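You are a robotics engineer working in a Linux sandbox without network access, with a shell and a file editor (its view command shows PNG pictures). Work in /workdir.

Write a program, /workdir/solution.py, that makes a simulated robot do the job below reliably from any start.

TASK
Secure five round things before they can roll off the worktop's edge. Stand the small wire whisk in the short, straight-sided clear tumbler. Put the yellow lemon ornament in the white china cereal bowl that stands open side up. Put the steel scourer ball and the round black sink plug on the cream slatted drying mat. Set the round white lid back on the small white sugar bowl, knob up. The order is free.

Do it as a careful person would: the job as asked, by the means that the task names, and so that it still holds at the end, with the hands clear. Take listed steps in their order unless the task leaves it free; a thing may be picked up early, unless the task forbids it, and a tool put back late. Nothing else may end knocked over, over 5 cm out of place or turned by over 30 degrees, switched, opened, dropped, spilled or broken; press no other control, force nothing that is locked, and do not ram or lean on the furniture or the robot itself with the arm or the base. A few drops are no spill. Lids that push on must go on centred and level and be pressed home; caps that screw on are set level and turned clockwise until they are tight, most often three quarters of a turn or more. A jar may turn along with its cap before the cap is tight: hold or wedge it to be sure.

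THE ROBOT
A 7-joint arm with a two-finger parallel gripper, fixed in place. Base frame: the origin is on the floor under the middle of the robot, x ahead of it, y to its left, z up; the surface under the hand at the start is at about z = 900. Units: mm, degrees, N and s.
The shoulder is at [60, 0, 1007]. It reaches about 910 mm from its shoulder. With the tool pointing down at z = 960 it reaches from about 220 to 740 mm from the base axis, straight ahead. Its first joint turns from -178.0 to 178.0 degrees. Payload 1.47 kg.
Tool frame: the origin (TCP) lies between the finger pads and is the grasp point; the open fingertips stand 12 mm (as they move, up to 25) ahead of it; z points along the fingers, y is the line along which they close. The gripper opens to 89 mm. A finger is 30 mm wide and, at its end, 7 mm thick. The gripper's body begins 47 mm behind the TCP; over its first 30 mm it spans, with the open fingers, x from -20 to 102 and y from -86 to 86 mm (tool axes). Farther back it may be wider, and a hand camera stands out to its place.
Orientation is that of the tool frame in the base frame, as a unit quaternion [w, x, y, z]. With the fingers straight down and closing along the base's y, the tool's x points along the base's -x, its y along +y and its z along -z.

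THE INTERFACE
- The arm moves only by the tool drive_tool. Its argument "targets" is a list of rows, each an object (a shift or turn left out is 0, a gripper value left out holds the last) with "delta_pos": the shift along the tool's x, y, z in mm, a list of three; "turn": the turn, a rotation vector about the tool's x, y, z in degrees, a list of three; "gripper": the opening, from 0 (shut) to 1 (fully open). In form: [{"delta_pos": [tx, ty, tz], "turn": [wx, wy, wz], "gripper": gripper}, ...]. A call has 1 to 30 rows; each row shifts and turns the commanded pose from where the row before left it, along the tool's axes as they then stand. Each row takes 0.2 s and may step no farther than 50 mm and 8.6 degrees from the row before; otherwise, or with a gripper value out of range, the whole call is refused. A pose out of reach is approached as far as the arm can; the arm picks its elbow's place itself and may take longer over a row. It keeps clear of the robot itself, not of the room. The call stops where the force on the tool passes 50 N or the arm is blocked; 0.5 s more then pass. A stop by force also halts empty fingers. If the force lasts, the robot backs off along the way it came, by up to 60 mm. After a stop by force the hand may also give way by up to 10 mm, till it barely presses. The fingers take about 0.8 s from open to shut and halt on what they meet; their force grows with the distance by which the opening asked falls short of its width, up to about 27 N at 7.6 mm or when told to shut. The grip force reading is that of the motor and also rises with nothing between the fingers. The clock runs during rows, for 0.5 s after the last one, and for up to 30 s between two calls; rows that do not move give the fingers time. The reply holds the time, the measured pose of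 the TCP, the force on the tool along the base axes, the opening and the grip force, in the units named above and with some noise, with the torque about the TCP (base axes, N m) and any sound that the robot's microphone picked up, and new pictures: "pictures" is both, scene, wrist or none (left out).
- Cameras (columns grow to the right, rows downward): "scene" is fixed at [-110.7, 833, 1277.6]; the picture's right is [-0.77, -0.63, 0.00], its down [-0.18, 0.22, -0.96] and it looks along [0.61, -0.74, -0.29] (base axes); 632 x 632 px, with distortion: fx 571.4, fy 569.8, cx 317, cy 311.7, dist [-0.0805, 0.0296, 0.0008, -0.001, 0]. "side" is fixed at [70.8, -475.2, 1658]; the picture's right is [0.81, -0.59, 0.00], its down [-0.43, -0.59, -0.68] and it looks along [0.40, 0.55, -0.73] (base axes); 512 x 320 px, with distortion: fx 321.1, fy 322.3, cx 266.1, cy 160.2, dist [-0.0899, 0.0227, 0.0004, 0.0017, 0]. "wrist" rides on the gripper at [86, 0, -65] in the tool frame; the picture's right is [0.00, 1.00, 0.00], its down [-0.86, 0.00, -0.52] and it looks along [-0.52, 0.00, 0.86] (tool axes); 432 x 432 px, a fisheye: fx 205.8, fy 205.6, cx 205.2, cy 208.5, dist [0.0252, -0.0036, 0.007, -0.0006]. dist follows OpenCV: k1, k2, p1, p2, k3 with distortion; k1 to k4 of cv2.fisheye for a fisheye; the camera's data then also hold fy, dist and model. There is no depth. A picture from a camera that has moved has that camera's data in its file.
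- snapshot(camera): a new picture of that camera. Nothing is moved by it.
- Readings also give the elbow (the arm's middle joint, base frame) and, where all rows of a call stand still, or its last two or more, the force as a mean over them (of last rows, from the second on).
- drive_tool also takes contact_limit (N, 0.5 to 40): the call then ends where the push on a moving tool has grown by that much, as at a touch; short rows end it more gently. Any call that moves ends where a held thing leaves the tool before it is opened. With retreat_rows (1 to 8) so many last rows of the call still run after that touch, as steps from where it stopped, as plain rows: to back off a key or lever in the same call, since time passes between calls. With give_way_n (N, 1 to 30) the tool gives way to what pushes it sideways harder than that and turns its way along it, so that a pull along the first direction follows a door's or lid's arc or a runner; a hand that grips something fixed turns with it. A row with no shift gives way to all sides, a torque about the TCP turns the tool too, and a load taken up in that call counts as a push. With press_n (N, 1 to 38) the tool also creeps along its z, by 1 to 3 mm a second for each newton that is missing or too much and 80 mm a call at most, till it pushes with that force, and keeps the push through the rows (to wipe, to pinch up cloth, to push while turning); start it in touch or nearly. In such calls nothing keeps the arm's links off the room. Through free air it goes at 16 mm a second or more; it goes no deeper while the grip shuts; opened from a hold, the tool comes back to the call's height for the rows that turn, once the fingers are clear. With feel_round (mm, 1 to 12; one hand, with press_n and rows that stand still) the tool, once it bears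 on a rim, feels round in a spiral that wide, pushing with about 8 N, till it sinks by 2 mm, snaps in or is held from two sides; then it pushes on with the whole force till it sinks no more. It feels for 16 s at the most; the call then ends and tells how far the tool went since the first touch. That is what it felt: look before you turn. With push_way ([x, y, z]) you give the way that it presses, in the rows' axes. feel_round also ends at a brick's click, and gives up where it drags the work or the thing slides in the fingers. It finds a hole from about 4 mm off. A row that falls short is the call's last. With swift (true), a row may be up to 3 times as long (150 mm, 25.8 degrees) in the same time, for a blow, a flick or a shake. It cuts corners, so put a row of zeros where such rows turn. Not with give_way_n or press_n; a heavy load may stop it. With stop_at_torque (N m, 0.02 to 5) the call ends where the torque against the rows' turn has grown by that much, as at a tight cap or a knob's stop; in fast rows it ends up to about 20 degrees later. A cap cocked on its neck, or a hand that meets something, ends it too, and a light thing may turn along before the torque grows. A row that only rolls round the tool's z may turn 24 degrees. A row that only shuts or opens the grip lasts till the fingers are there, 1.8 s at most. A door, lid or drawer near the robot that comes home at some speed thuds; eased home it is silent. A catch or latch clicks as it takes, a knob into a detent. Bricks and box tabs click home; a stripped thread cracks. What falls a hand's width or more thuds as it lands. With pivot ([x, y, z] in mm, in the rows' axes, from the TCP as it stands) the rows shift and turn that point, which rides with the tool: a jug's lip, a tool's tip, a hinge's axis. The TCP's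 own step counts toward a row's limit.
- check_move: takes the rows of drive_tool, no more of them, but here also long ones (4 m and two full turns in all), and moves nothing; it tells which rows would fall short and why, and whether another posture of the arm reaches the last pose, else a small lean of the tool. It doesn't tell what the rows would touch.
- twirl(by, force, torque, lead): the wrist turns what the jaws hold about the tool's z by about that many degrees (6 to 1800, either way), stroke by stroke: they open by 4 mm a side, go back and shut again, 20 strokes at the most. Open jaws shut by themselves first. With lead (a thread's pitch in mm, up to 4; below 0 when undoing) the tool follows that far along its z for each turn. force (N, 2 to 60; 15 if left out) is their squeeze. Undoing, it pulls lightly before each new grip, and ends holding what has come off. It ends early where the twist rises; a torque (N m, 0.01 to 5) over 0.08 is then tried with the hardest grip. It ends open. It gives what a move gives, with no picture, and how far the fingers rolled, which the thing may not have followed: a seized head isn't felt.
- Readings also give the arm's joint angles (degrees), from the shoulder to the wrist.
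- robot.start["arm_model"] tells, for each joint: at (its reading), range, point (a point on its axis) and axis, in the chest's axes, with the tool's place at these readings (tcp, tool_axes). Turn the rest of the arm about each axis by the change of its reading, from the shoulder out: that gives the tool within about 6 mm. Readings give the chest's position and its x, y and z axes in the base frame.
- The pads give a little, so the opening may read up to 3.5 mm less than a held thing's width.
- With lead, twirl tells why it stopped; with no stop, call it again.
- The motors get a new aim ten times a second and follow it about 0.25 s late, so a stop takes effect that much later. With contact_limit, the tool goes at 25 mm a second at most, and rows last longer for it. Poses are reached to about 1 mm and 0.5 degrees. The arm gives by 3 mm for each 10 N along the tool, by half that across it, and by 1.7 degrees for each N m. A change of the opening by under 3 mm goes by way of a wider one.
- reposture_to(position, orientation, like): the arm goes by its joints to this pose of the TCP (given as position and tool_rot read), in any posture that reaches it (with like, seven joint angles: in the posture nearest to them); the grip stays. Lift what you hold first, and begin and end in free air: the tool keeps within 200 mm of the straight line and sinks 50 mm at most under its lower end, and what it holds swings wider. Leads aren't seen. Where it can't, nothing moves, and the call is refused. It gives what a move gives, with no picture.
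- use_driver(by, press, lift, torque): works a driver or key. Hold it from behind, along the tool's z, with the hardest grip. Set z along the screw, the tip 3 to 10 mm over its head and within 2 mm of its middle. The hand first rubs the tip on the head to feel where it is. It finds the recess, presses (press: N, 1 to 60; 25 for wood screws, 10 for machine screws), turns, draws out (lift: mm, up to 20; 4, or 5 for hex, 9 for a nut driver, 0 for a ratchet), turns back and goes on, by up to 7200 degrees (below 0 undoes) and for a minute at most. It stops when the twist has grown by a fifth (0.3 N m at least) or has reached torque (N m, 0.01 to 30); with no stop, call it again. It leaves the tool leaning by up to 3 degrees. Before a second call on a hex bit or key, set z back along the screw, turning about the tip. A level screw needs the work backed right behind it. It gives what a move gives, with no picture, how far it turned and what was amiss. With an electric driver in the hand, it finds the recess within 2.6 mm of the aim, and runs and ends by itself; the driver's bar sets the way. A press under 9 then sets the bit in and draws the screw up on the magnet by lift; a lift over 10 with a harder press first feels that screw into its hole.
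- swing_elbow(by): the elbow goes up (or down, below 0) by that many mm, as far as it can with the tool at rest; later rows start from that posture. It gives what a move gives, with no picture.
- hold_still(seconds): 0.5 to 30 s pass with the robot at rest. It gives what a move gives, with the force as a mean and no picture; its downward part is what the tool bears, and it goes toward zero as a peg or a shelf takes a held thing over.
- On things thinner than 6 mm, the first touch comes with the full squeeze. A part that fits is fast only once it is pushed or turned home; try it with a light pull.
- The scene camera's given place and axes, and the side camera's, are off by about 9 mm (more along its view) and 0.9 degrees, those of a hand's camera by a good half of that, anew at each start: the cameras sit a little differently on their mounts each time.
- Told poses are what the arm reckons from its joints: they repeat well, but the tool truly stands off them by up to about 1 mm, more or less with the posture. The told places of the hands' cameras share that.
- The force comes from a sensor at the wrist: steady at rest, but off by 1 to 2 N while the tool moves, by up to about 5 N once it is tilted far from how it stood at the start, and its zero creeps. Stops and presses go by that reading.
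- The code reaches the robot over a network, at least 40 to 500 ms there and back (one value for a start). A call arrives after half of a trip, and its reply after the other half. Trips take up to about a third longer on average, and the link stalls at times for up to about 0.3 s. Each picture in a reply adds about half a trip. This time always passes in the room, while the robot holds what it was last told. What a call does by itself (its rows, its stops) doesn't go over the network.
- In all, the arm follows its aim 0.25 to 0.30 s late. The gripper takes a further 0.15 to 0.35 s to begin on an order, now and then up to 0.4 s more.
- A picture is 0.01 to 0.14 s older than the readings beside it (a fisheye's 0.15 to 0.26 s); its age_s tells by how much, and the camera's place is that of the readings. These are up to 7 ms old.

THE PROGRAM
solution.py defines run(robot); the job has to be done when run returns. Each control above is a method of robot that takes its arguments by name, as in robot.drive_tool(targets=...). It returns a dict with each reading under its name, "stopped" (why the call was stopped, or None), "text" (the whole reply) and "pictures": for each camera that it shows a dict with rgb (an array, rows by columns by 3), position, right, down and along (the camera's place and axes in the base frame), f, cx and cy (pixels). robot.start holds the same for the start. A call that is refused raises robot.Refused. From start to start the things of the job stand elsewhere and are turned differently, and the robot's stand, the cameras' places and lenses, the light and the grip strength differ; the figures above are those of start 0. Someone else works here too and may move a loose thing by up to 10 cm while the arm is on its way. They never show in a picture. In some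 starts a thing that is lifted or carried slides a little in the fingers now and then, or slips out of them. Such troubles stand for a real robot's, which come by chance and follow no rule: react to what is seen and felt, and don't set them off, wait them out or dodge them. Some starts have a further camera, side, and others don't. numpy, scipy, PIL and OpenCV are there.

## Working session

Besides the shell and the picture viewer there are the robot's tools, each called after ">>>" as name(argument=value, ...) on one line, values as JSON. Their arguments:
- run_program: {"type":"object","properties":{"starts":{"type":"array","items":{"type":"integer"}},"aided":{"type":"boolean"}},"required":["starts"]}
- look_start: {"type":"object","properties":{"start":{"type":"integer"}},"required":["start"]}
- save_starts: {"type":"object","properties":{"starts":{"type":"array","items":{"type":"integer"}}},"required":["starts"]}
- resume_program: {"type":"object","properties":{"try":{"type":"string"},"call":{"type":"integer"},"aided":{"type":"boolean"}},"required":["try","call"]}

Start 0 reads:
time_s: 0.0
position: [314.7, 242.7, 1290.5]
tool_rot: [-0.001, 0.001, 1.0, -0.001]
ft_force: [0.0, 0.0, 0.0]
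moment: [0.0, 0.0, 0.0]
width: 88.8
grasp_force: 0.1
joint angles: [42.8, -7.5, 0.7, 68.6, 0.1, 119.0, -136.4]
elbow: [70.0, 9.9, 1304.0]
chest position: [0.0, -0.0, 1006.9]
chest axes: [[1.0, -0.0002, 0.0], [0.0002, 1.0, 0.0], [0.0, 0.0, 1.0]]
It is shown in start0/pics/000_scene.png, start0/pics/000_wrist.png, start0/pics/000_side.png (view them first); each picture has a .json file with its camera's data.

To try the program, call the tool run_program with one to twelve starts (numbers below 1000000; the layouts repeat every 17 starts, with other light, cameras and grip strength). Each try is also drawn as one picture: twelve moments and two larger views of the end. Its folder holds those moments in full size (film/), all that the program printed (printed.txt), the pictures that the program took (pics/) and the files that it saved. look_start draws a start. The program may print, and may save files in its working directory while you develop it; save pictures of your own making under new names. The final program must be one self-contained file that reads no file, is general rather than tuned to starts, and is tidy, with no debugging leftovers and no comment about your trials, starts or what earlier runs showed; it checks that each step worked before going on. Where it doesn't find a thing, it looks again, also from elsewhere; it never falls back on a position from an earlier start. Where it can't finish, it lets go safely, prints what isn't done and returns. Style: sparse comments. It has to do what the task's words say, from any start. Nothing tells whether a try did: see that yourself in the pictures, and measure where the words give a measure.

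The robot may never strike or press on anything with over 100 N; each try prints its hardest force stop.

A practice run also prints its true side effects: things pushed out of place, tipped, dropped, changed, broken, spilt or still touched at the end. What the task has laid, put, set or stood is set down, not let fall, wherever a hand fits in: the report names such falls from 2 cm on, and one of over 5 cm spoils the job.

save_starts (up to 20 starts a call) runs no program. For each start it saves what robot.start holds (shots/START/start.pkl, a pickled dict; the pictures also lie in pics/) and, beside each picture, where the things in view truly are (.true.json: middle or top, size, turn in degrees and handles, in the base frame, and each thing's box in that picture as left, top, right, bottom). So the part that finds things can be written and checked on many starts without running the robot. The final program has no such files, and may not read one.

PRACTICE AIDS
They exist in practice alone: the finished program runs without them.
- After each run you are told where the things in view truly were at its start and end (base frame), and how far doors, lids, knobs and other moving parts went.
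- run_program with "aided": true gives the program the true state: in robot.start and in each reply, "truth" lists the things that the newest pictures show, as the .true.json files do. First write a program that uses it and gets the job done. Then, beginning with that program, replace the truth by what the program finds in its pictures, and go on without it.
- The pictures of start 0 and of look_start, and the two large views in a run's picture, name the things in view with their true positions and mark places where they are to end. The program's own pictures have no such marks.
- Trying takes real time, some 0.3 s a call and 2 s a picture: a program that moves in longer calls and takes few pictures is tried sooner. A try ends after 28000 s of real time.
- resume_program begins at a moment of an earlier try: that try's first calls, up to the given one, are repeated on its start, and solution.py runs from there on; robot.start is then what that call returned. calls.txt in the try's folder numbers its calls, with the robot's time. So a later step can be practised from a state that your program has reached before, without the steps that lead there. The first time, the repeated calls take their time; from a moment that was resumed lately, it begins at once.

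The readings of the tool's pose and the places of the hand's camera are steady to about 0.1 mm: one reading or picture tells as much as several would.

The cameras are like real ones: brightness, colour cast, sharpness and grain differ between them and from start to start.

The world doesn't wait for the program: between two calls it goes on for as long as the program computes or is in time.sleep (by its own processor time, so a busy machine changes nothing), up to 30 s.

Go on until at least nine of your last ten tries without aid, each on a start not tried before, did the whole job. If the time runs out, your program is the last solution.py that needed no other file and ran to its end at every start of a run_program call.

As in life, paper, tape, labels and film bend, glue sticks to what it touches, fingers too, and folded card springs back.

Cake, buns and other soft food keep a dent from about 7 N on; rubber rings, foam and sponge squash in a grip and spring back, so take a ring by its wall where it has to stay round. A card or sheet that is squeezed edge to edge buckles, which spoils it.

```bash
cd /workdir; ls -laR . | head -50; cat start0/pics/*.json; nproc; free -g; python3 -c "import cv2, scipy, numpy; print(cv2.__version__, scipy.__version__, numpy.__version__)"; pip list 2>/dev/null
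```

```text
.:
total 16
drwxr-xr-x  4 agent agent 4096 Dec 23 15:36 .
drwxr-xr-x 22 root  root  4096 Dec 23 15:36 ..
drwxr-xr-x  2 agent agent 4096 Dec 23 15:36 pics
drwxr-xr-x  3 agent agent 4096 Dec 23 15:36 start0

./pics:
total 8
drwxr-xr-x 2 agent agent 4096 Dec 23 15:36 .
drwxr-xr-x 4 agent agent 4096 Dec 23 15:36 ..

./start0:
total 12
drwxr-xr-x 3 agent agent 4096 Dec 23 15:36 .
drwxr-xr-x 4 agent agent 4096 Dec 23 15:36 ..
drwxr-xr-x 2 agent agent 4096 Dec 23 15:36 pics

./start0/pics:
total 1056
drwxr-xr-x 2 agent agent   4096 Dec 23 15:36 .
drwxr-xr-x 3 agent agent   4096 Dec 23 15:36 ..
-rw-r--r-- 1 agent agent    275 Jan  1  1970 000_scene.json
-rw-r--r-- 1 agent agent 508459 Jan  1  1970 000_scene.png
-rw-r--r-- 1 agent agent    274 Jan  1  1970 000_side.json
-rw-r--r-- 1 agent agent 265397 Jan  1  1970 000_side.png
-rw-r--r-- 1 agent agent    271 Jan  1  1970 000_wrist.json
-rw-r--r-- 1 agent agent 279733 Jan  1  1970 000_wrist.png
{"position": [-110.7, 833.0, 1277.6], "right": [-0.7748, -0.6323, 0.0], "down": [-0.1814, 0.2222, -0.958], "along": [0.6057, -0.7422, -0.2868], "f": 571.4, "cx": 317.0, "cy": 311.7, "fy": 569.8, "dist": [-0.0805, 0.0296, 0.0008, -0.001, 0], "model": "radial", "age_s": 0.039}{"position": [70.8, -475.2, 1658.0], "right": [0.8093, -0.5874, 0.0], "down": [-0.4313, -0.5942, -0.6789], "along": [0.3988, 0.5494, -0.7342], "f": 321.1, "cx": 266.1, "cy": 160.2, "fy": 322.3, "dist": [-0.0899, 0.0227, 0.0004, 0.0017, 0], "model": "radial", "age_s": 0.027}{"position": [228.3, 244.3, 1354.5], "right": [0.0016, 1.0, -0.0022], "down": [0.8578, -0.0002, 0.5141], "along": [0.5141, -0.0027, -0.8578], "f": 205.8, "cx": 205.2, "cy": 208.5, "fy": 205.6, "dist": [0.0252, -0.0036, 0.007, -0.0006], "model": "fisheye", "age_s": 0.181}2
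               total        used        free      shared  buff/cache   available
Mem:               3           0           3           0           0           3
Swap:              0           0           0
4.12.0 1.16.1 2.3.5
```

View /workdir/start0/pics/000_scene.png

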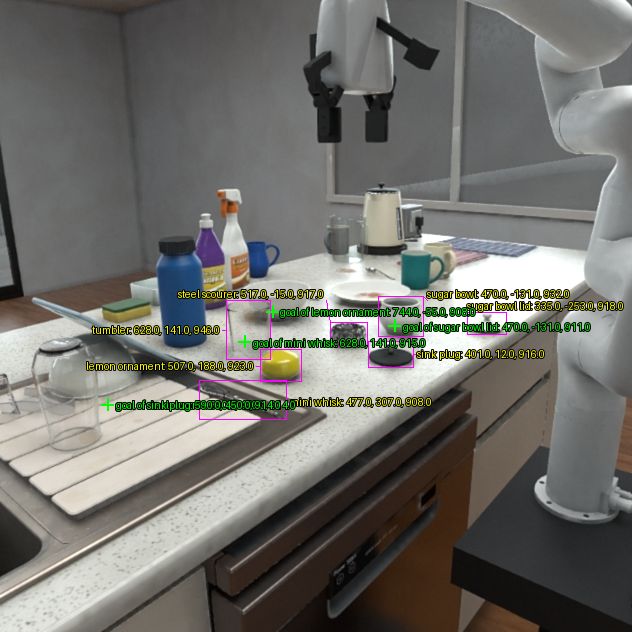

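View /workdir/start0/pics/000_wrist.png

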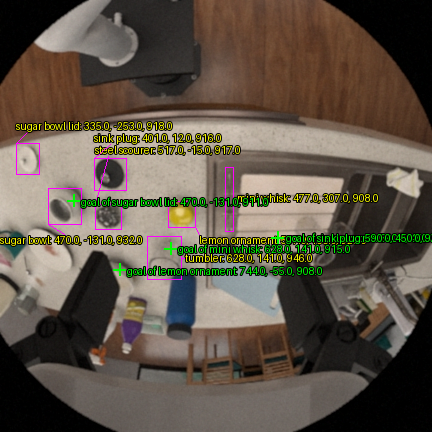

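View /workdir/start0/pics/000_side.png

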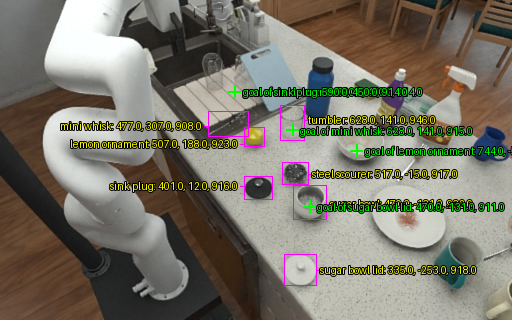

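>>> save_starts(starts=[0,1,2,3,4,5,6,7,8,9,10,11,12,13,14,15,16])

```text
shots/0: start.pkl, pics/000_scene.true.json, pics/000_wrist.true.json, pics/000_side.true.json
shots/1: start.pkl, pics/000_scene.true.json, pics/000_wrist.true.json, pics/000_side.true.json
shots/2: start.pkl, pics/000_scene.true.json, pics/000_wrist.true.json, pics/000_side.true.json
shots/3: start.pkl, pics/000_scene.true.json, pics/000_wrist.true.json, pics/000_side.true.json
shots/4: start.pkl, pics/000_scene.true.json, pics/000_wrist.true.json, pics/000_side.true.json
shots/5: start.pkl, pics/000_scene.true.json, pics/000_wrist.true.json, pics/000_side.true.json
shots/6: start.pkl, pics/000_scene.true.json, pics/000_wrist.true.json, pics/000_side.true.json
shots/7: start.pkl, pics/000_scene.true.json, pics/000_wrist.true.json, pics/000_side.true.json
shots/8: start.pkl, pics/000_scene.true.json, pics/000_wrist.true.json, pics/000_side.true.json
shots/9: start.pkl, pics/000_scene.true.json, pics/000_wrist.true.json, pics/000_side.true.json
shots/10: start.pkl, pics/000_scene.true.json, pics/000_wrist.true.json, pics/000_side.true.json
shots/11: start.pkl, pics/000_scene.true.json, pics/000_wrist.true.json, pics/000_side.true.json
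shots/12: start.pkl, pics/000_scene.true.json, pics/000_wrist.true.json, pics/000_side.true.json
shots/13: start.pkl, pics/000_scene.true.json, pics/000_wrist.true.json, pics/000_side.true.json
shots/14: start.pkl, pics/000_scene.true.json, pics/000_wrist.true.json, pics/000_side.true.json
shots/15: start.pkl, pics/000_scene.true.json, pics/000_wrist.true.json, pics/000_side.true.json
shots/16: start.pkl, pics/000_scene.true.json, pics/000_wrist.true.json, pics/000_side.true.json
```

```bash
cd /workdir; ls shots/0/pics; cat shots/0/pics/000_wrist.true.json; echo; cat shots/0/pics/000_scene.true.json; python3 -c "
import pickle
s=pickle.load(open('shots/0/start.pkl','rb'))
for k,v in s.items():
    if k!='pictures': print(k,repr(v))
for k,v in s['pictures'].items(): print(k,{a:(b if a!='rgb' else b.shape) for a,b in v.items()})
"; python3 --version; python3 -c "import torch" ; python3 -c "import sklearn"; python3 -c "import matplotlib"; python3 -c "import numba"; which gcc g++ cc clang
```

```text
000_scene.json
000_scene.png
000_scene.true.json
000_side.json
000_side.png
000_side.true.json
000_wrist.json
000_wrist.png
000_wrist.true.json
{"time_s": 0.0, "things": [{"name": "mini whisk", "centre": [477.0, 307.0, 908.0], "size": [19.0, 176.0, 19.0], "yaw": -87.0, "tilt": 3, "foot_top_z": [894.0, 922.0], "box": [225, 167, 233, 231]}, {"name": "tumbler", "centre": [628.0, 141.0, 946.0], "size": [80.0, 78.0, 92.0], "yaw": 103.0, "tilt": 0, "foot_top_z": [900.0, 992.0], "box": [147, 236, 181, 279]}, {"name": "lemon ornament", "centre": [507.0, 188.0, 923.0], "size": [69.0, 69.0, 46.0], "yaw": 91.0, "tilt": 0, "foot_top_z": [900.0, 946.0], "box": [168, 201, 195, 227]}, {"name": "dirty bowl", "top": [744.0, -55.0, 908.0], "size": [54.0, 54.0], "yaw": 88.0}, {"name": "steel scourer",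 "centre": [517.0, -15.0, 917.0], "size": [74.0, 74.0, 35.0], "yaw": -2.0, "tilt": 0, "foot_top_z": [900.0, 935.0], "box": [95, 204, 121, 229]}, {"name": "drying mat", "top": [590.0, 450.0, 914.0], "size": [260.0, 340.0], "yaw": -90.0}, {"name": "sink plug", "centre": [401.0, 12.0, 916.0], "size": [81.0, 81.0, 32.0], "yaw": -64.0, "tilt": 0, "foot_top_z": [900.0, 932.0], "box": [94, 158, 126, 190]}, {"name": "sugar bowl lid", "centre": [335.0, -253.0, 918.0], "size": [78.0, 78.0, 36.0], "yaw": -73.0, "tilt": 0, "foot_top_z": [900.0, 936.0], "handles": [[335.0, -253.0, 932.0]], "box": [16, 143, 39, 174]}, {"name": "sugar bowl", "centre": [470.0, -131.0, 932.0], "size": [89.0, 89.0, 65.0], "yaw": -94.0, "tilt": 0, "foot_top_z": [900.0, 965.0], "box": [48, 188, 81, 224]}]}
{"time_s": 0.0, "things": [{"name": "mini whisk", "centre": [477.0, 307.0, 908.0], "size": [19.0, 176.0, 19.0], "yaw": -87.0, "tilt": 3, "foot_top_z": [894.0, 922.0], "box": [199, 380, 286, 419]}, {"name": "tumbler", "centre": [628.0, 141.0, 946.0], "size": [80.0, 78.0, 92.0], "yaw": 103.0, "tilt": 0, "foot_top_z": [900.0, 992.0], "box": [226, 300, 270, 359]}, {"name": "lemon ornament", "centre": [507.0, 188.0, 923.0], "size": [69.0, 69.0, 46.0], "yaw": 91.0, "tilt": 0, "foot_top_z": [900.0, 946.0], "box": [260, 349, 301, 381]}, {"name": "dirty bowl", "top": [744.0, -55.0, 908.0], "size": [54.0, 54.0], "yaw": 88.0}, {"name": "steel scourer", "centre": [517.0, -15.0, 917.0], "size": [74.0, 74.0, 35.0], "yaw": -2.0, "tilt": 0, "foot_top_z": [900.0, 935.0], "box": [330, 322, 367, 346]}, {"name": "drying mat", "top": [590.0, 450.0, 914.0], "size": [260.0, 340.0], "yaw": -90.0}, {"name": "sink plug", "centre": [401.0, 12.0, 916.0], "size": [81.0, 81.0, 32.0], "yaw": -64.0, "tilt": 0, "foot_top_z": [900.0, 932.0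], "box": [368, 341, 413, 367]}, {"name": "sugar bowl lid", "centre": [335.0, -253.0, 918.0], "size": [78.0, 78.0, 36.0], "yaw": -73.0, "tilt": 0, "foot_top_z": [900.0, 936.0], "handles": [[335.0, -253.0, 932.0]], "box": [467, 312, 506, 334]}, {"name": "sugar bowl", "centre": [470.0, -131.0, 932.0], "size": [89.0, 89.0, 65.0], "yaw": -94.0, "tilt": 0, "foot_top_z": [900.0, 965.0], "box": [378, 296, 423, 336]}]}stopped None
text 'time_s: 0.0\nposition: [314.7, 242.7, 1290.5]\ntool_rot: [-0.001, 0.001, 1.0, -0.001]\nft_force: [0.0, 0.0, 0.0]\nmoment: [0.0, 0.0, 0.0]\nwidth: 88.8\ngrasp_force: 0.1\njoint angles: [42.8, -7.5, 0.7, 68.6, 0.1, 119.0, -136.4]\nelbow: [70.0, 9.9, 1304.0]\nchest position: [0.0, -0.0, 1006.9]\nchest axes: [[1.0, -0.0002, 0.0], [0.0002, 1.0, 0.0], [0.0, 0.0, 1.0]]'
time_s 0.0
position [314.7, 242.7, 1290.5]
tool_rot [-0.001, 0.001, 1.0, -0.001]
ft_force [0.0, 0.0, 0.0]
moment [0.0, 0.0, 0.0]
width 88.8
grasp_force 0.1
joint angles [42.8, -7.5, 0.7, 68.6, 0.1, 119.0, -136.4]
elbow [70.0, 9.9, 1304.0]
chest position [0.0, -0.0, 1006.9]
chest axes [[1.0, -0.0002, 0.0], [0.0002, 1.0, 0.0], [0.0, 0.0, 1.0]]
arm_model {'at': [42.82, -7.47, 0.7, 68.63, 0.08, 118.99, -136.38], 'range': [[-175.0, 175.0], [-116.0, 118.0], [-175.0, 175.0], [-3.0, 181.0], [-175.0, 175.0], [-95.0, 178.0], [-175.0, 175.0]], 'point': [[60.0, 0.0, 0.0], [60.0, 0.0, 0.0], [32.1, -25.9, 290.5], [69.8, 10.0, 297.3], [260.0, 191.0, 530.4], [260.0, 191.0, 530.4], [314.9, 243.2, 433.3]], 'axis': [[0.0, 0.0, 1.0], [-0.6797, 0.7335, 0.0], [-0.0954, -0.0884, 0.9915], [-0.6885, 0.7253, -0.0016], [0.6348, 0.6036, 0.4824], [-0.689, 0.7248, -0.0004], [-0.0016, -0.002, -1.0]], 'slides': [False, False, False, False, False, False, False], 'tcp': [314.7, 242.9, 283.5], 'tool_axes': [[-1.0, 0.0014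, 0.0016], [0.0013, 1.0, -0.002], [-0.0016, -0.002, -1.0]]}
scene {'position': array([-110.7,  833. , 1277.6]), 'right': array([-0.7748, -0.6323,  0.    ]), 'down': array([-0.1814,  0.2222, -0.958 ]), 'along': array([ 0.6057, -0.7422, -0.2868]), 'f': 571.4, 'cx': 317.0, 'cy': 311.7, 'fy': 569.8, 'dist': array([-0.0805,  0.0296,  0.0008, -0.001 ,  0.    ]), 'model': 'radial', 'age_s': 0.039, 'rgb': (632, 632, 3)}
wrist {'position': array([ 228.3,  244.3, 1354.5]), 'right': array([ 0.0016,  1.    , -0.0022]), 'down': array([ 8.578e-01, -2.000e-04,  5.141e-01]), 'along': array([ 0.5141, -0.0027, -0.8578]), 'f': 205.8, 'cx': 205.2, 'cy': 208.5, 'fy': 205.6, 'dist': array([ 0.0252, -0.0036,  0.007 , -0.0006]), 'model': 'fisheye', 'age_s': 0.181, 'rgb': (432, 432, 3)}
side {'position': array([  70.8, -475.2, 1658. ]), 'right': array([ 0.8093, -0.5874,  0.    ]), 'down': array([-0.4313, -0.5942, -0.6789]), 'along': array([ 0.3988,  0.5494, -0.7342]), 'f': 321.1, 'cx': 266.1, 'cy': 160.2, 'fy': 322.3, 'dist': array([-0.0899,  0.0227,  0.0004,  0.0017,  0.    ]), 'model': 'radial', 'age_s': 0.027, 'rgb': (320, 512, 3)}
Python 3.13.15Traceback (most recent call last):
  File "<string>", line 1, in <module>
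    import torch
ModuleNotFoundError: No module named 'torch'
Traceback (most recent call last):
  File "<string>", line 1, in <module>
    import sklearn
ModuleNotFoundError: No module named 'sklearn'
Traceback (most recent call last):
  File "<string>", line 1, in <module>
    import matplotlib
ModuleNotFoundError: No module named 'matplotlib'
Traceback (most recent call last):
  File "<string>", line 1, in <module>
    import numba
ModuleNotFoundError: No module named 'numba'
which: no gcc in (/usr/local/sbin:/usr/local/bin:/usr/sbin:/usr/bin:/sbin:/bin)
which: no g++ in (/usr/local/sbin:/usr/local/bin:/usr/sbin:/usr/bin:/sbin:/bin)
which: no cc in (/usr/local/sbin:/usr/local/bin:/usr/sbin:/usr/bin:/sbin:/bin)
which: no clang in (/usr/local/sbin:/usr/local/bin:/usr/sbin:/usr/bin:/sbin:/bin)
```

```bash
cd /workdir; python3 -c "
import pickle,json,glob
for i in range(17):
    s=pickle.load(open(f'shots/{i}/start.pkl','rb'))
    print('==',i,s['position'],s['tool_rot'],s['chest position'],list(s['pictures']), s['pictures']['scene']['position'], s['pictures']['side']['position'] if 'side' in s['pictures'] else '', s['joint angles'])
    T={}
    for f in glob.glob(f'shots/{i}/pics/*.true.json'):
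        for t in json.load(open(f))['things']:
            T.setdefault(t['name'],[t,[]])[1].append(f.split('_')[-1][:2])
    for n,(t,c) in sorted(T.items()):
        print('  ',n.ljust(16),t.get('centre',t.get('top')),t['size'],t['yaw'],t.get('tilt',''),t.get('foot_top_z',''),c)
"
```

```text
== 0 [314.7, 242.7, 1290.5] [-0.001, 0.001, 1.0, -0.001] [0.0, -0.0, 1006.9] ['scene', 'wrist', 'side'] [-110.7  833.  1277.6] [  70.8 -475.2 1658. ] [42.8, -7.5, 0.7, 68.6, 0.1, 119.0, -136.4]
   dirty bowl       [744.0, -55.0, 908.0] [54.0, 54.0] 88.0   ['wr', 'si', 'sc']
   drying mat       [590.0, 450.0, 914.0] [260.0, 340.0] -90.0   ['wr', 'si', 'sc']
   lemon ornament   [507.0, 188.0, 923.0] [69.0, 69.0, 46.0] 91.0 0 [900.0, 946.0] ['wr', 'si', 'sc']
   mini whisk       [477.0, 307.0, 908.0] [19.0, 176.0, 19.0] -87.0 3 [894.0, 922.0] ['wr', 'si', 'sc']
   sink plug        [401.0, 12.0, 916.0] [81.0, 81.0, 32.0] -64.0 0 [900.0, 932.0] ['wr', 'si', 'sc']
   steel scourer    [517.0, -15.0, 917.0] [74.0, 74.0, 35.0] -2.0 0 [900.0, 935.0] ['wr', 'si', 'sc']
   sugar bowl       [470.0, -131.0, 932.0] [89.0, 89.0, 65.0] -94.0 0 [900.0, 965.0] ['wr', 'si', 'sc']
   sugar bowl lid   [335.0, -253.0, 918.0] [78.0, 78.0, 36.0] -73.0 0 [900.0, 936.0] ['wr', 'si', 'sc']
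   tumbler          [628.0, 141.0, 946.0] [80.0, 78.0, 92.0] 103.0 0 [900.0, 992.0] ['wr', 'si', 'sc']
== 1 [74.2, 417.7, 1183.1] [0.0, -0.001, 1.0, 0.0] [0.0, -0.0, 1007.0] ['scene', 'wrist', 'side'] [ 414.4 -509.2 1440.3] [ 939.6  201.8 1827.7] [87.2, -7.5, 0.7, 89.3, 0.1, 98.2, -92.1]
   dirty bowl       [688.0, 514.0, 908.0] [54.0, 54.0] -56.0   ['wr', 'si', 'sc']
   drying mat       [275.0, 700.0, 914.0] [260.0, 340.0] -45.0   ['wr', 'si', 'sc']
   lemon ornament   [281.0, 341.0, 923.0] [69.0, 69.0, 46.0] -64.0 0 [900.0, 946.0] ['wr', 'si', 'sc']Traceback (most recent call last):
  File "<string>", line 11, in <module>
    print('  ',n.ljust(16),t.get('centre',t.get('top')),t['size'],t['yaw'],t.get('tilt',''),t.get('foot_top_z',''),c)
                                                        ~^^^^^^^^
KeyError: 'size'
```

```bash
cd /workdir; python3 -c "
import pickle,json,glob
for i in range(17):
    s=pickle.load(open(f'shots/{i}/start.pkl','rb'))
    print('==',i,s['position'],s['tool_rot'],list(s['pictures']), s['pictures']['scene']['position'], s['pictures']['side']['position'] if 'side' in s['pictures'] else '', s['joint angles'])
    T={}
    for f in glob.glob(f'shots/{i}/pics/*.true.json'):
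        for t in json.load(open(f))['things']:
            e=T.setdefault(t['name'],[{},[]]); e[0].update(t); e[1].append(f.split('_')[-1][:2])
    for n,(t,c) in sorted(T.items()):
        print('  ',n.ljust(16),*[int(v) for v in t.get('centre',t.get('top',[]))],'|',*[int(v) for v in t.get('size',[])],'|',t.get('yaw'),t.get('tilt',''),'' if len(c)==len(s['pictures']) else c, t if 'size' not in t else '')
"
```

```text
== 0 [314.7, 242.7, 1290.5] [-0.001, 0.001, 1.0, -0.001] ['scene', 'wrist', 'side'] [-110.7  833.  1277.6] [  70.8 -475.2 1658. ] [42.8, -7.5, 0.7, 68.6, 0.1, 119.0, -136.4]
   dirty bowl       744 -55 908 | 54 54 | 88.0   
   drying mat       590 450 914 | 260 340 | -90.0   
   lemon ornament   507 188 923 | 69 69 46 | 91.0 0  
   mini whisk       477 307 908 | 19 176 19 | -87.0 3  
   sink plug        401 12 916 | 81 81 32 | -64.0 0  
   steel scourer    517 -15 917 | 74 74 35 | -2.0 0  
   sugar bowl       470 -131 932 | 89 89 65 | -94.0 0  
   sugar bowl lid   335 -253 918 | 78 78 36 | -73.0 0  
   tumbler          628 141 946 | 80 78 92 | 103.0 0  
== 1 [74.2, 417.7, 1183.1] [0.0, -0.001, 1.0, 0.0] ['scene', 'wrist', 'side'] [ 414.4 -509.2 1440.3] [ 939.6  201.8 1827.7] [87.2, -7.5, 0.7, 89.3, 0.1, 98.2, -92.1]
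   dirty bowl       688 514 908 | 54 54 | -56.0   
   drying mat       275 700 914 | 260 340 | -45.0   
   lemon ornament   281 341 923 | 69 69 46 | -64.0 0  
   mat slat         224 683 908 | | None  ['wr', 'wr', 'wr', 'si', 'si', 'si', 'sc', 'sc', 'sc'] {'name': 'mat slat', 'centre': [224.0, 683.0, 908.0], 'moves': 'turns', 'axis': [-0.71, 0.71, 0.0], 'pivot': [244.0, 702.0, 913.0], 'now': 0.1, 'shut_open': [0.0, 178.0], 'box': [181, 253, 264, 290]}
   mini whisk       297 520 908 | 19 176 19 | -42.0 3  
   sink plug        510 328 916 | 81 81 32 | 13.0 0  
   steel scourer    386 231 917 | 74 74 35 | -54.0 0  
   sugar bowl       672 37 932 | 89 89 65 | 163.0 0  
   sugar bowl lid   473 135 918 | 78 78 36 | -85.0 0  
   tulip glass      193 732 980 | 77 75 133 | -45.0 180  
   tumbler          667 308 946 | 80 78 92 | 150.0 0  
== 2 [152.3, 281.8, 1296.0] [0.0, 0.0, 1.0, 0.0] ['scene', 'wrist', 'side'] [ 255.  -528.4 1469.9] [ 873.5  337.1 1856.1] [71.4, -17.0, 0.3, 76.6, 0.1, 120.4, -108.2]
   dirty bowl       617 404 908 | 54 54 | -43.0   
   drying mat       240 665 914 | 260 340 | -45.0   
   lemon ornament   199 313 923 | 69 69 46 | 135.0 0  
   mini whisk       261 484 908 | 19 176 19 | -42.0 3  
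   sink plug        463 182 916 | 81 81 32 | 39.0 0  
   steel scourer    375 233 917 | 74 74 35 | -45.0 0  
   sugar bowl       518 33 932 | 89 89 65 | 101.0 0  
   sugar bowl lid   663 102 918 | 78 78 36 | 6.0 0  
   tumbler          422 473 946 | 80 78 92 | 57.0 0  
== 3 [293.5, -208.2, 1234.0] [0.0, 0.001, 1.0, 0.0] ['scene', 'wrist', 'side'] [1181.9  -44.7 1321.6] [-192.5 -558.7 1837. ] [-24.9, -23.0, -10.9, 93.6, -4.5, 108.9, 143.7]
   bottle cap       605 -498 1096 | 68 68 24 | -135.0 0  
   dirty bowl       400 -598 908 | 54 54 | 47.0   
   drying mat       665 -170 914 | 260 340 | -135.0   
   lemon ornament   380 -264 923 | 69 69 46 | -172.0 0  
   mini whisk       484 -191 908 | 19 176 19 | -132.0 3  
   sink plug        295 -394 916 | 81 81 32 | -114.0 0  
   steel scourer    203 -315 917 | 74 74 35 | -168.0 0  
   sugar bowl       50 -653 932 | 89 89 65 | -28.0 0  
   sugar bowl lid   207 -508 918 | 78 78 36 | 3.0 0  
   tumbler          506 -435 946 | 80 78 92 | -36.0 0  
== 4 [383.5, 255.5, 1246.1] [0.001, -0.001, 1.0, 0.0] ['scene', 'wrist', 'side'] [1253.6 -598.4 1300.5] [-287.8  676.1 1682.6] [38.9, -2.3, -0.5, 72.1, -0.1, 110.1, -141.8]
   dirty bowl       668 472 908 | 54 54 | -173.0   
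   drying mat       240 735 914 | 260 340 | -45.0   
   lemon ornament   306 417 923 | 69 69 46 | 135.0 0  
   mini whisk       261 555 908 | 19 176 19 | -42.0 3  
   sink plug        523 137 916 | 81 81 32 | -24.0 0  
   steel scourer    363 297 917 | 74 74 35 | -36.0 0  
   sugar bowl       519 341 932 | 89 89 65 | 124.0 0  
   sugar bowl lid   736 62 918 | 78 78 36 | 133.0 0  
   tumbler          457 592 946 | 80 78 92 | -142.0 0  
== 5 [350.2, 174.9, 1232.5] [-0.001, 0.001, 1.0, -0.001] ['scene', 'wrist', 'side'] [-416.7  943.9 1494.1] [1081.2  559.5 1628. ] [63.3, -19.9, -22.3, 90.0, -7.9, 108.4, -140.3]
   bottle cap       780 176 1096 | 68 68 24 | -90.0 0  
   dirty bowl       770 -37 908 | 54 54 | 78.0   
   drying mat       590 450 914 | 260 340 | -90.0   
   lemon ornament   450 157 923 | 69 69 46 | -27.0 0  
   mat slat         432 474 907 | | None   {'name': 'mat slat', 'centre': [432.0, 474.0, 907.0], 'moves': 'turns', 'axis': [0.0, 1.0, 0.0], 'pivot': [459.0, 474.0, 912.0], 'now': 1.6, 'shut_open': [0.0, 178.0], 'box': [55, 391, 229, 477]}
   mini whisk       477 307 908 | 19 176 19 | -87.0 3  
   sink plug        388 -115 916 | 81 81 32 | 79.0 0  
   steel scourer    493 -27 917 | 74 74 35 | 169.0 0  
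   sugar bowl       507 -157 932 | 89 89 65 | -170.0 0  
   sugar bowl lid   378 -323 918 | 78 78 36 | 8.0 0  
   tumbler          587 184 946 | 80 78 92 | -76.0 0  
== 6 [339.3, -194.2, 1266.2] [-0.001, 0.0, 1.0, -0.001] ['scene', 'wrist', 'side'] [ -25.5 -734.8 1309.4] [ 723.9  530.9 1816.7] [-34.3, -13.6, -0.3, 79.8, -0.2, 113.8, 145.4]
   dirty bowl       756 -72 908 | 54 54 | -103.0   
   drying mat       590 350 914 | 260 340 | -90.0   
   lemon ornament   486 35 923 | 69 69 46 | 36.0 0  
   mini whisk       477 207 908 | 19 176 19 | -87.0 3  
   sink plug        393 -239 916 | 81 81 32 | 173.0 0  
   steel scourer    380 -50 917 | 74 74 35 | -90.0 0  
   sugar bowl       503 -145 932 | 89 89 65 | -99.0 0  
   sugar bowl lid   466 -380 918 | 78 78 36 | 27.0 0  
   tumbler          630 93 946 | 80 78 92 | 102.0 0  
== 7 [320.3, -9.7, 1262.9] [-0.001, -0.001, 1.0, 0.0] ['scene', 'wrist', 'side'] [ 782.6 -747.7 1457.6] [1103.8 -225.6 1671.4] [-90.8, -46.8, 32.1, 88.4, 30.1, 129.6, 132.6]
   dirty bowl       698 -98 908 | 54 54 | -176.0   
   drying mat       590 350 914 | 260 340 | -90.0   
   lemon ornament   421 91 923 | 69 69 46 | -38.0 0  
   mini whisk       477 207 908 | 19 176 19 | -87.0 3  
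   sink plug        354 -227 916 | 81 81 32 | -144.0 0  
   steel scourer    361 -43 917 | 74 74 35 | -2.0 0  
   sugar bowl       546 -215 932 | 89 89 65 | -91.0 0  
   sugar bowl lid   409 -383 918 | 78 78 36 | -71.0 0  
   tumbler          508 -100 946 | 80 78 92 | -139.0 0  
== 8 [241.2, 210.4, 1303.0] [0.003, 0.003, 1.0, -0.002] ['scene', 'wrist', 'side'] [1401.9  114.8 1334.1] [ 924.9  -94.7 1859.8] [48.0, -19.1, 1.0, 76.8, 0.0, 122.3, -130.7]
   dirty bowl       752 412 908 | 54 54 | 33.0   
   drying mat       346 700 914 | 260 340 | -45.0   
   lemon ornament   581 485 923 | 69 69 46 | 57.0 0  
   mini whisk       368 519 908 | 19 176 19 | -42.0 3  
   sink plug        629 40 916 | 81 81 32 | 52.0 0  
   steel scourer    465 257 917 | 74 74 35 | 65.0 0  
   sugar bowl       727 206 932 | 89 89 65 | -141.0 0  
   sugar bowl lid   828 42 918 | 78 78 36 | 70.0 0  
   tumbler          543 348 946 | 80 78 92 | 26.0 0  
== 9 [301.0, 110.5, 1207.6] [0.0, 0.001, 1.0, 0.0] ['scene', 'wrist', 'side'] [ 878.1 -823.8 1356.6] [ 961.7 -400.4 1776.6] [64.0, -37.3, -20.5, 105.7, -13.0, 109.3, -136.9]
   dirty bowl       652 -166 908 | 54 54 | -172.0   
   drying mat       590 300 914 | 260 340 | -90.0   
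   lemon ornament   476 -39 923 | 69 69 46 | -152.0 0  
   mat slat         542 324 908 | | None  ['wr', 'wr', 'wr', 'si', 'si', 'si', 'sc', 'sc', 'sc'] {'name': 'mat slat', 'centre': [542.0, 324.0, 908.0], 'moves': 'turns', 'axis': [0.0, 1.0, 0.0], 'pivot': [569.0, 324.0, 913.0], 'now': 0.1, 'shut_open': [0.0, 178.0], 'box': [413, 293, 457, 325]}
   mini whisk       477 157 908 | 19 176 19 | -87.0 3  
   sink plug        370 -200 916 | 81 81 32 | -90.0 0  
   steel scourer    333 -103 917 | 74 74 35 | 85.0 0  
   sugar bowl       421 -438 932 | 89 89 65 | 145.0 0  
   sugar bowl lid   511 -248 918 | 78 78 36 | 84.0 0  
   tulip glass      554 381 980 | 77 75 133 | -90.0 180  
   tumbler          800 -110 946 | 80 78 92 | -19.0 0  
== 10 [208.6, 243.3, 1282.5] [0.0, -0.001, 1.0, 0.0] ['scene', 'wrist', 'side'] [-907.5  531.2 1604.9] [ 661.4 -157.  1792.3] [59.0, -21.1, -0.3, 82.9, -0.1, 118.2, -121.4]
   dirty bowl       653 502 908 | 54 54 | -22.0   
   drying mat       169 735 914 | 260 340 | -45.0   
   lemon ornament   338 533 923 | 69 69 46 | -132.0 0  
   mini whisk       191 555 908 | 19 176 19 | -42.0 3  
   sink plug        521 63 916 | 81 81 32 | 106.0 0  
   steel scourer    279 282 917 | 74 74 35 | 62.0 0  
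   sugar bowl       487 326 932 | 89 89 65 | -124.0 0  
   sugar bowl lid   589 188 918 | 78 78 36 | 44.0 0  
   tumbler          374 432 946 | 80 78 92 | -37.0 0  
== 11 [238.0, 310.7, 1254.9] [-0.001, -0.001, 1.0, 0.0] ['scene', 'wrist', 'side'] [ 627.7 -568.3 1231.7] [ 954.9  -61.1 1690.1] [59.5, -11.7, 0.5, 80.3, 0.2, 111.5, -120.0]
   dirty bowl       621 405 908 | 54 54 | -104.0   
   drying mat       240 665 914 | 260 340 | -45.0   
   lemon ornament   322 246 923 | 69 69 46 | -114.0 0  
   mini whisk       261 484 908 | 19 176 19 | -42.0 3  
   sink plug        427 106 916 | 81 81 32 | 177.0 0  
   steel scourer    456 315 917 | 74 74 35 | 81.0 0  
   sugar bowl       603 176 932 | 89 89 65 | -154.0 0  
   sugar bowl lid   655 14 918 | 78 78 36 | 129.0 0  
   tumbler          477 513 946 | 80 78 92 | -163.0 0  
== 12 [236.9, 311.6, 1267.5] [0.0, 0.0, 1.0, 0.0] ['scene', 'wrist', 'side'] [1018.2 -366.9 1452.1] [1104.1  409.5 1750.7] [49.0, -10.2, 9.1, 76.2, 1.8, 113.9, -121.3]
   dirty bowl       721 405 908 | 54 54 | 53.0   
   drying mat       276 629 914 | 260 340 | -45.0   
   lemon ornament   384 227 923 | 69 69 46 | 144.0 0  
   mat slat         185 573 907 | | None  ['wr', 'wr', 'si', 'si', 'sc', 'sc'] {'name': 'mat slat', 'centre': [185.0, 573.0, 907.0], 'moves': 'turns', 'axis': [0.71, -0.71, 0.0], 'pivot': [205.0, 593.0, 903.0], 'now': 1.6, 'shut_open': [0.0, 178.0], 'box': [325, 213, 357, 269]}
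   mini whisk       297 449 908 | 19 176 19 | -42.0 3  
   sink plug        671 99 916 | 81 81 32 | 35.0 0  
   steel scourer    580 193 917 | 74 74 35 | -27.0 0  
   sugar bowl       723 -24 932 | 89 89 65 | -27.0 0  
   sugar bowl lid   472 88 918 | 78 78 36 | -172.0 0  
   tumbler          489 381 946 | 80 78 92 | -156.0 0  
== 13 [281.8, 152.5, 1283.0] [0.0, -0.001, 1.0, 0.0] ['scene', 'wrist', 'side'] [ 222.1 -639.7 1260.5] [1218.3  588.6 1605.6] [57.7, -24.6, -13.0, 84.6, -6.2, 119.4, -137.2]
   dirty bowl       760 397 908 | 54 54 | -121.0   
   drying mat       311 665 914 | 260 340 | -45.0   
   lemon ornament   370 291 923 | 69 69 46 | 51.0 0  
   mini whisk       332 484 908 | 19 176 19 | -42.0 3  
   sink plug        461 143 916 | 81 81 32 | -21.0 0  
   steel scourer    571 269 917 | 74 74 35 | 24.0 0  
   sugar bowl       627 103 932 | 89 89 65 | -47.0 0  
   sugar bowl lid   728 -76 918 | 78 78 36 | 28.0 0  
   tumbler          449 412 946 | 80 78 92 | 67.0 0  
== 14 [191.6, 256.9, 1310.7] [0.0, 0.001, 1.0, 0.001] ['scene', 'wrist', 'side'] [ 712.  -603.4 1300.7] [-149.3  767.2 1766.4] [61.3, -15.9, 1.0, 72.3, 0.4, 123.6, -117.5]
   dirty bowl       688 458 908 | 54 54 | -164.0   
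   drying mat       240 665 914 | 260 340 | -45.0   
   lemon ornament   276 283 923 | 69 69 46 | 48.0 0  
   mini whisk       261 484 908 | 19 176 19 | -42.0 3  
   sink plug        491 45 916 | 81 81 32 | -53.0 0  
   steel scourer    505 296 917 | 74 74 35 | -52.0 0  
   sugar bowl       587 123 932 | 89 89 65 | -15.0 0  
   sugar bowl lid   668 -63 918 | 78 78 36 | -20.0 0  
   tumbler          433 372 946 | 80 78 92 | 62.0 0  
== 15 [370.0, 5.9, 1268.1] [0.0, 0.0, 1.0, 0.0] ['scene', 'wrist', 'side'] [ 103.3 -786.  1259. ] [ 827.4  462.9 1811.4] [72.8, -30.7, -38.8, 82.6, -21.8, 120.4, -153.3]
   bottle cap       780 76 1096 | 68 68 24 | -90.0 0  
   dirty bowl       764 -130 908 | 54 54 | -20.0   
   drying mat       590 350 914 | 260 340 | -90.0   
   lemon ornament   418 74 923 | 69 69 46 | 157.0 0  
   mini whisk       477 207 908 | 19 176 19 | -87.0 3  
   sink plug        377 -65 916 | 81 81 32 | 121.0 0  
   steel scourer    490 -51 917 | 74 74 35 | 83.0 0  
   sugar bowl       510 -230 932 | 89 89 65 | -90.0 0  
   sugar bowl lid   355 -362 918 | 78 78 36 | -85.0 0  
   tumbler          596 -9 946 | 80 78 92 | -90.0 0  
== 16 [379.5, 97.1, 1265.4] [0.0, 0.0, 1.0, 0.001] ['scene', 'wrist', 'side'] [-841.8  619.1 1441.8] [1161.1  272.  1580. ] [88.9, -26.4, -43.5, 80.1, -20.3, 118.1, -141.3]
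   dirty bowl       652 464 908 | 54 54 | 12.0   
   drying mat       240 735 914 | 260 340 | -45.0   
   lemon ornament   508 358 923 | 69 69 46 | 45.0 0  
   mini whisk       261 555 908 | 19 176 19 | -42.0 3  
   sink plug        438 226 916 | 81 81 32 | -45.0 0  
   steel scourer    375 304 917 | 74 74 35 | -45.0 0  
   sugar bowl       634 223 932 | 89 89 65 | -142.0 0  
   sugar bowl lid   600 17 918 | 78 78 36 | -53.0 0  
   tumbler          386 547 946 | 80 78 92 | -130.0 0  
```

```bash
cd /workdir; mkdir -p v; cat > mont.py <<'E'
import cv2,numpy as np,sys
def mont(ims,cols,size=None):
    if size: ims=[cv2.resize(i,size,interpolation=cv2.INTER_CUBIC) for i in ims]
    h=max(i.shape[0] for i in ims); w=max(i.shape[1] for i in ims)
    rows=(len(ims)+cols-1)//cols
    o=np.zeros((rows*h,cols*w,3),np.uint8)
    for k,i in enumerate(ims):
        if i.ndim==2: i=cv2.cvtColor(i,cv2.COLOR_GRAY2BGR)
        o[k//cols*h:k//cols*h+i.shape[0],k%cols*w:k%cols*w+i.shape[1]]=i
    return o
E
python3 -c "
from mont import *
for c in ['scene','wrist','side']:
    ims=[cv2.imread(f'shots/{i}/pics/000_{c}.png') for i in range(17)]
    print([i.shape[:2] for i in ims])
    cv2.imwrite(f'v/{c}_a.png',mont(ims[:6],3))
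    cv2.imwrite(f'v/{c}_b.png',mont(ims[6:12],3))
    cv2.imwrite(f'v/{c}_c.png',mont(ims[12:],3))
"
```

```text
[(632, 632), (632, 632), (632, 632), (632, 632), (632, 632), (632, 632), (632, 632), (632, 632), (632, 632), (632, 632), (632, 632), (632, 632), (632, 632), (632, 632), (632, 632), (632, 632), (632, 632)]
[(432, 432), (432, 432), (432, 432), (432, 432), (432, 432), (432, 432), (432, 432), (432, 432), (432, 432), (432, 432), (432, 432), (432, 432), (432, 432), (432, 432), (432, 432), (432, 432), (432, 432)]
[(320, 512), (320, 512), (320, 512), (320, 512), (320, 512), (320, 512), (320, 512), (320, 512), (320, 512), (320, 512), (320, 512), (320, 512), (320, 512), (320, 512), (320, 512), (320, 512), (320, 512)]
```

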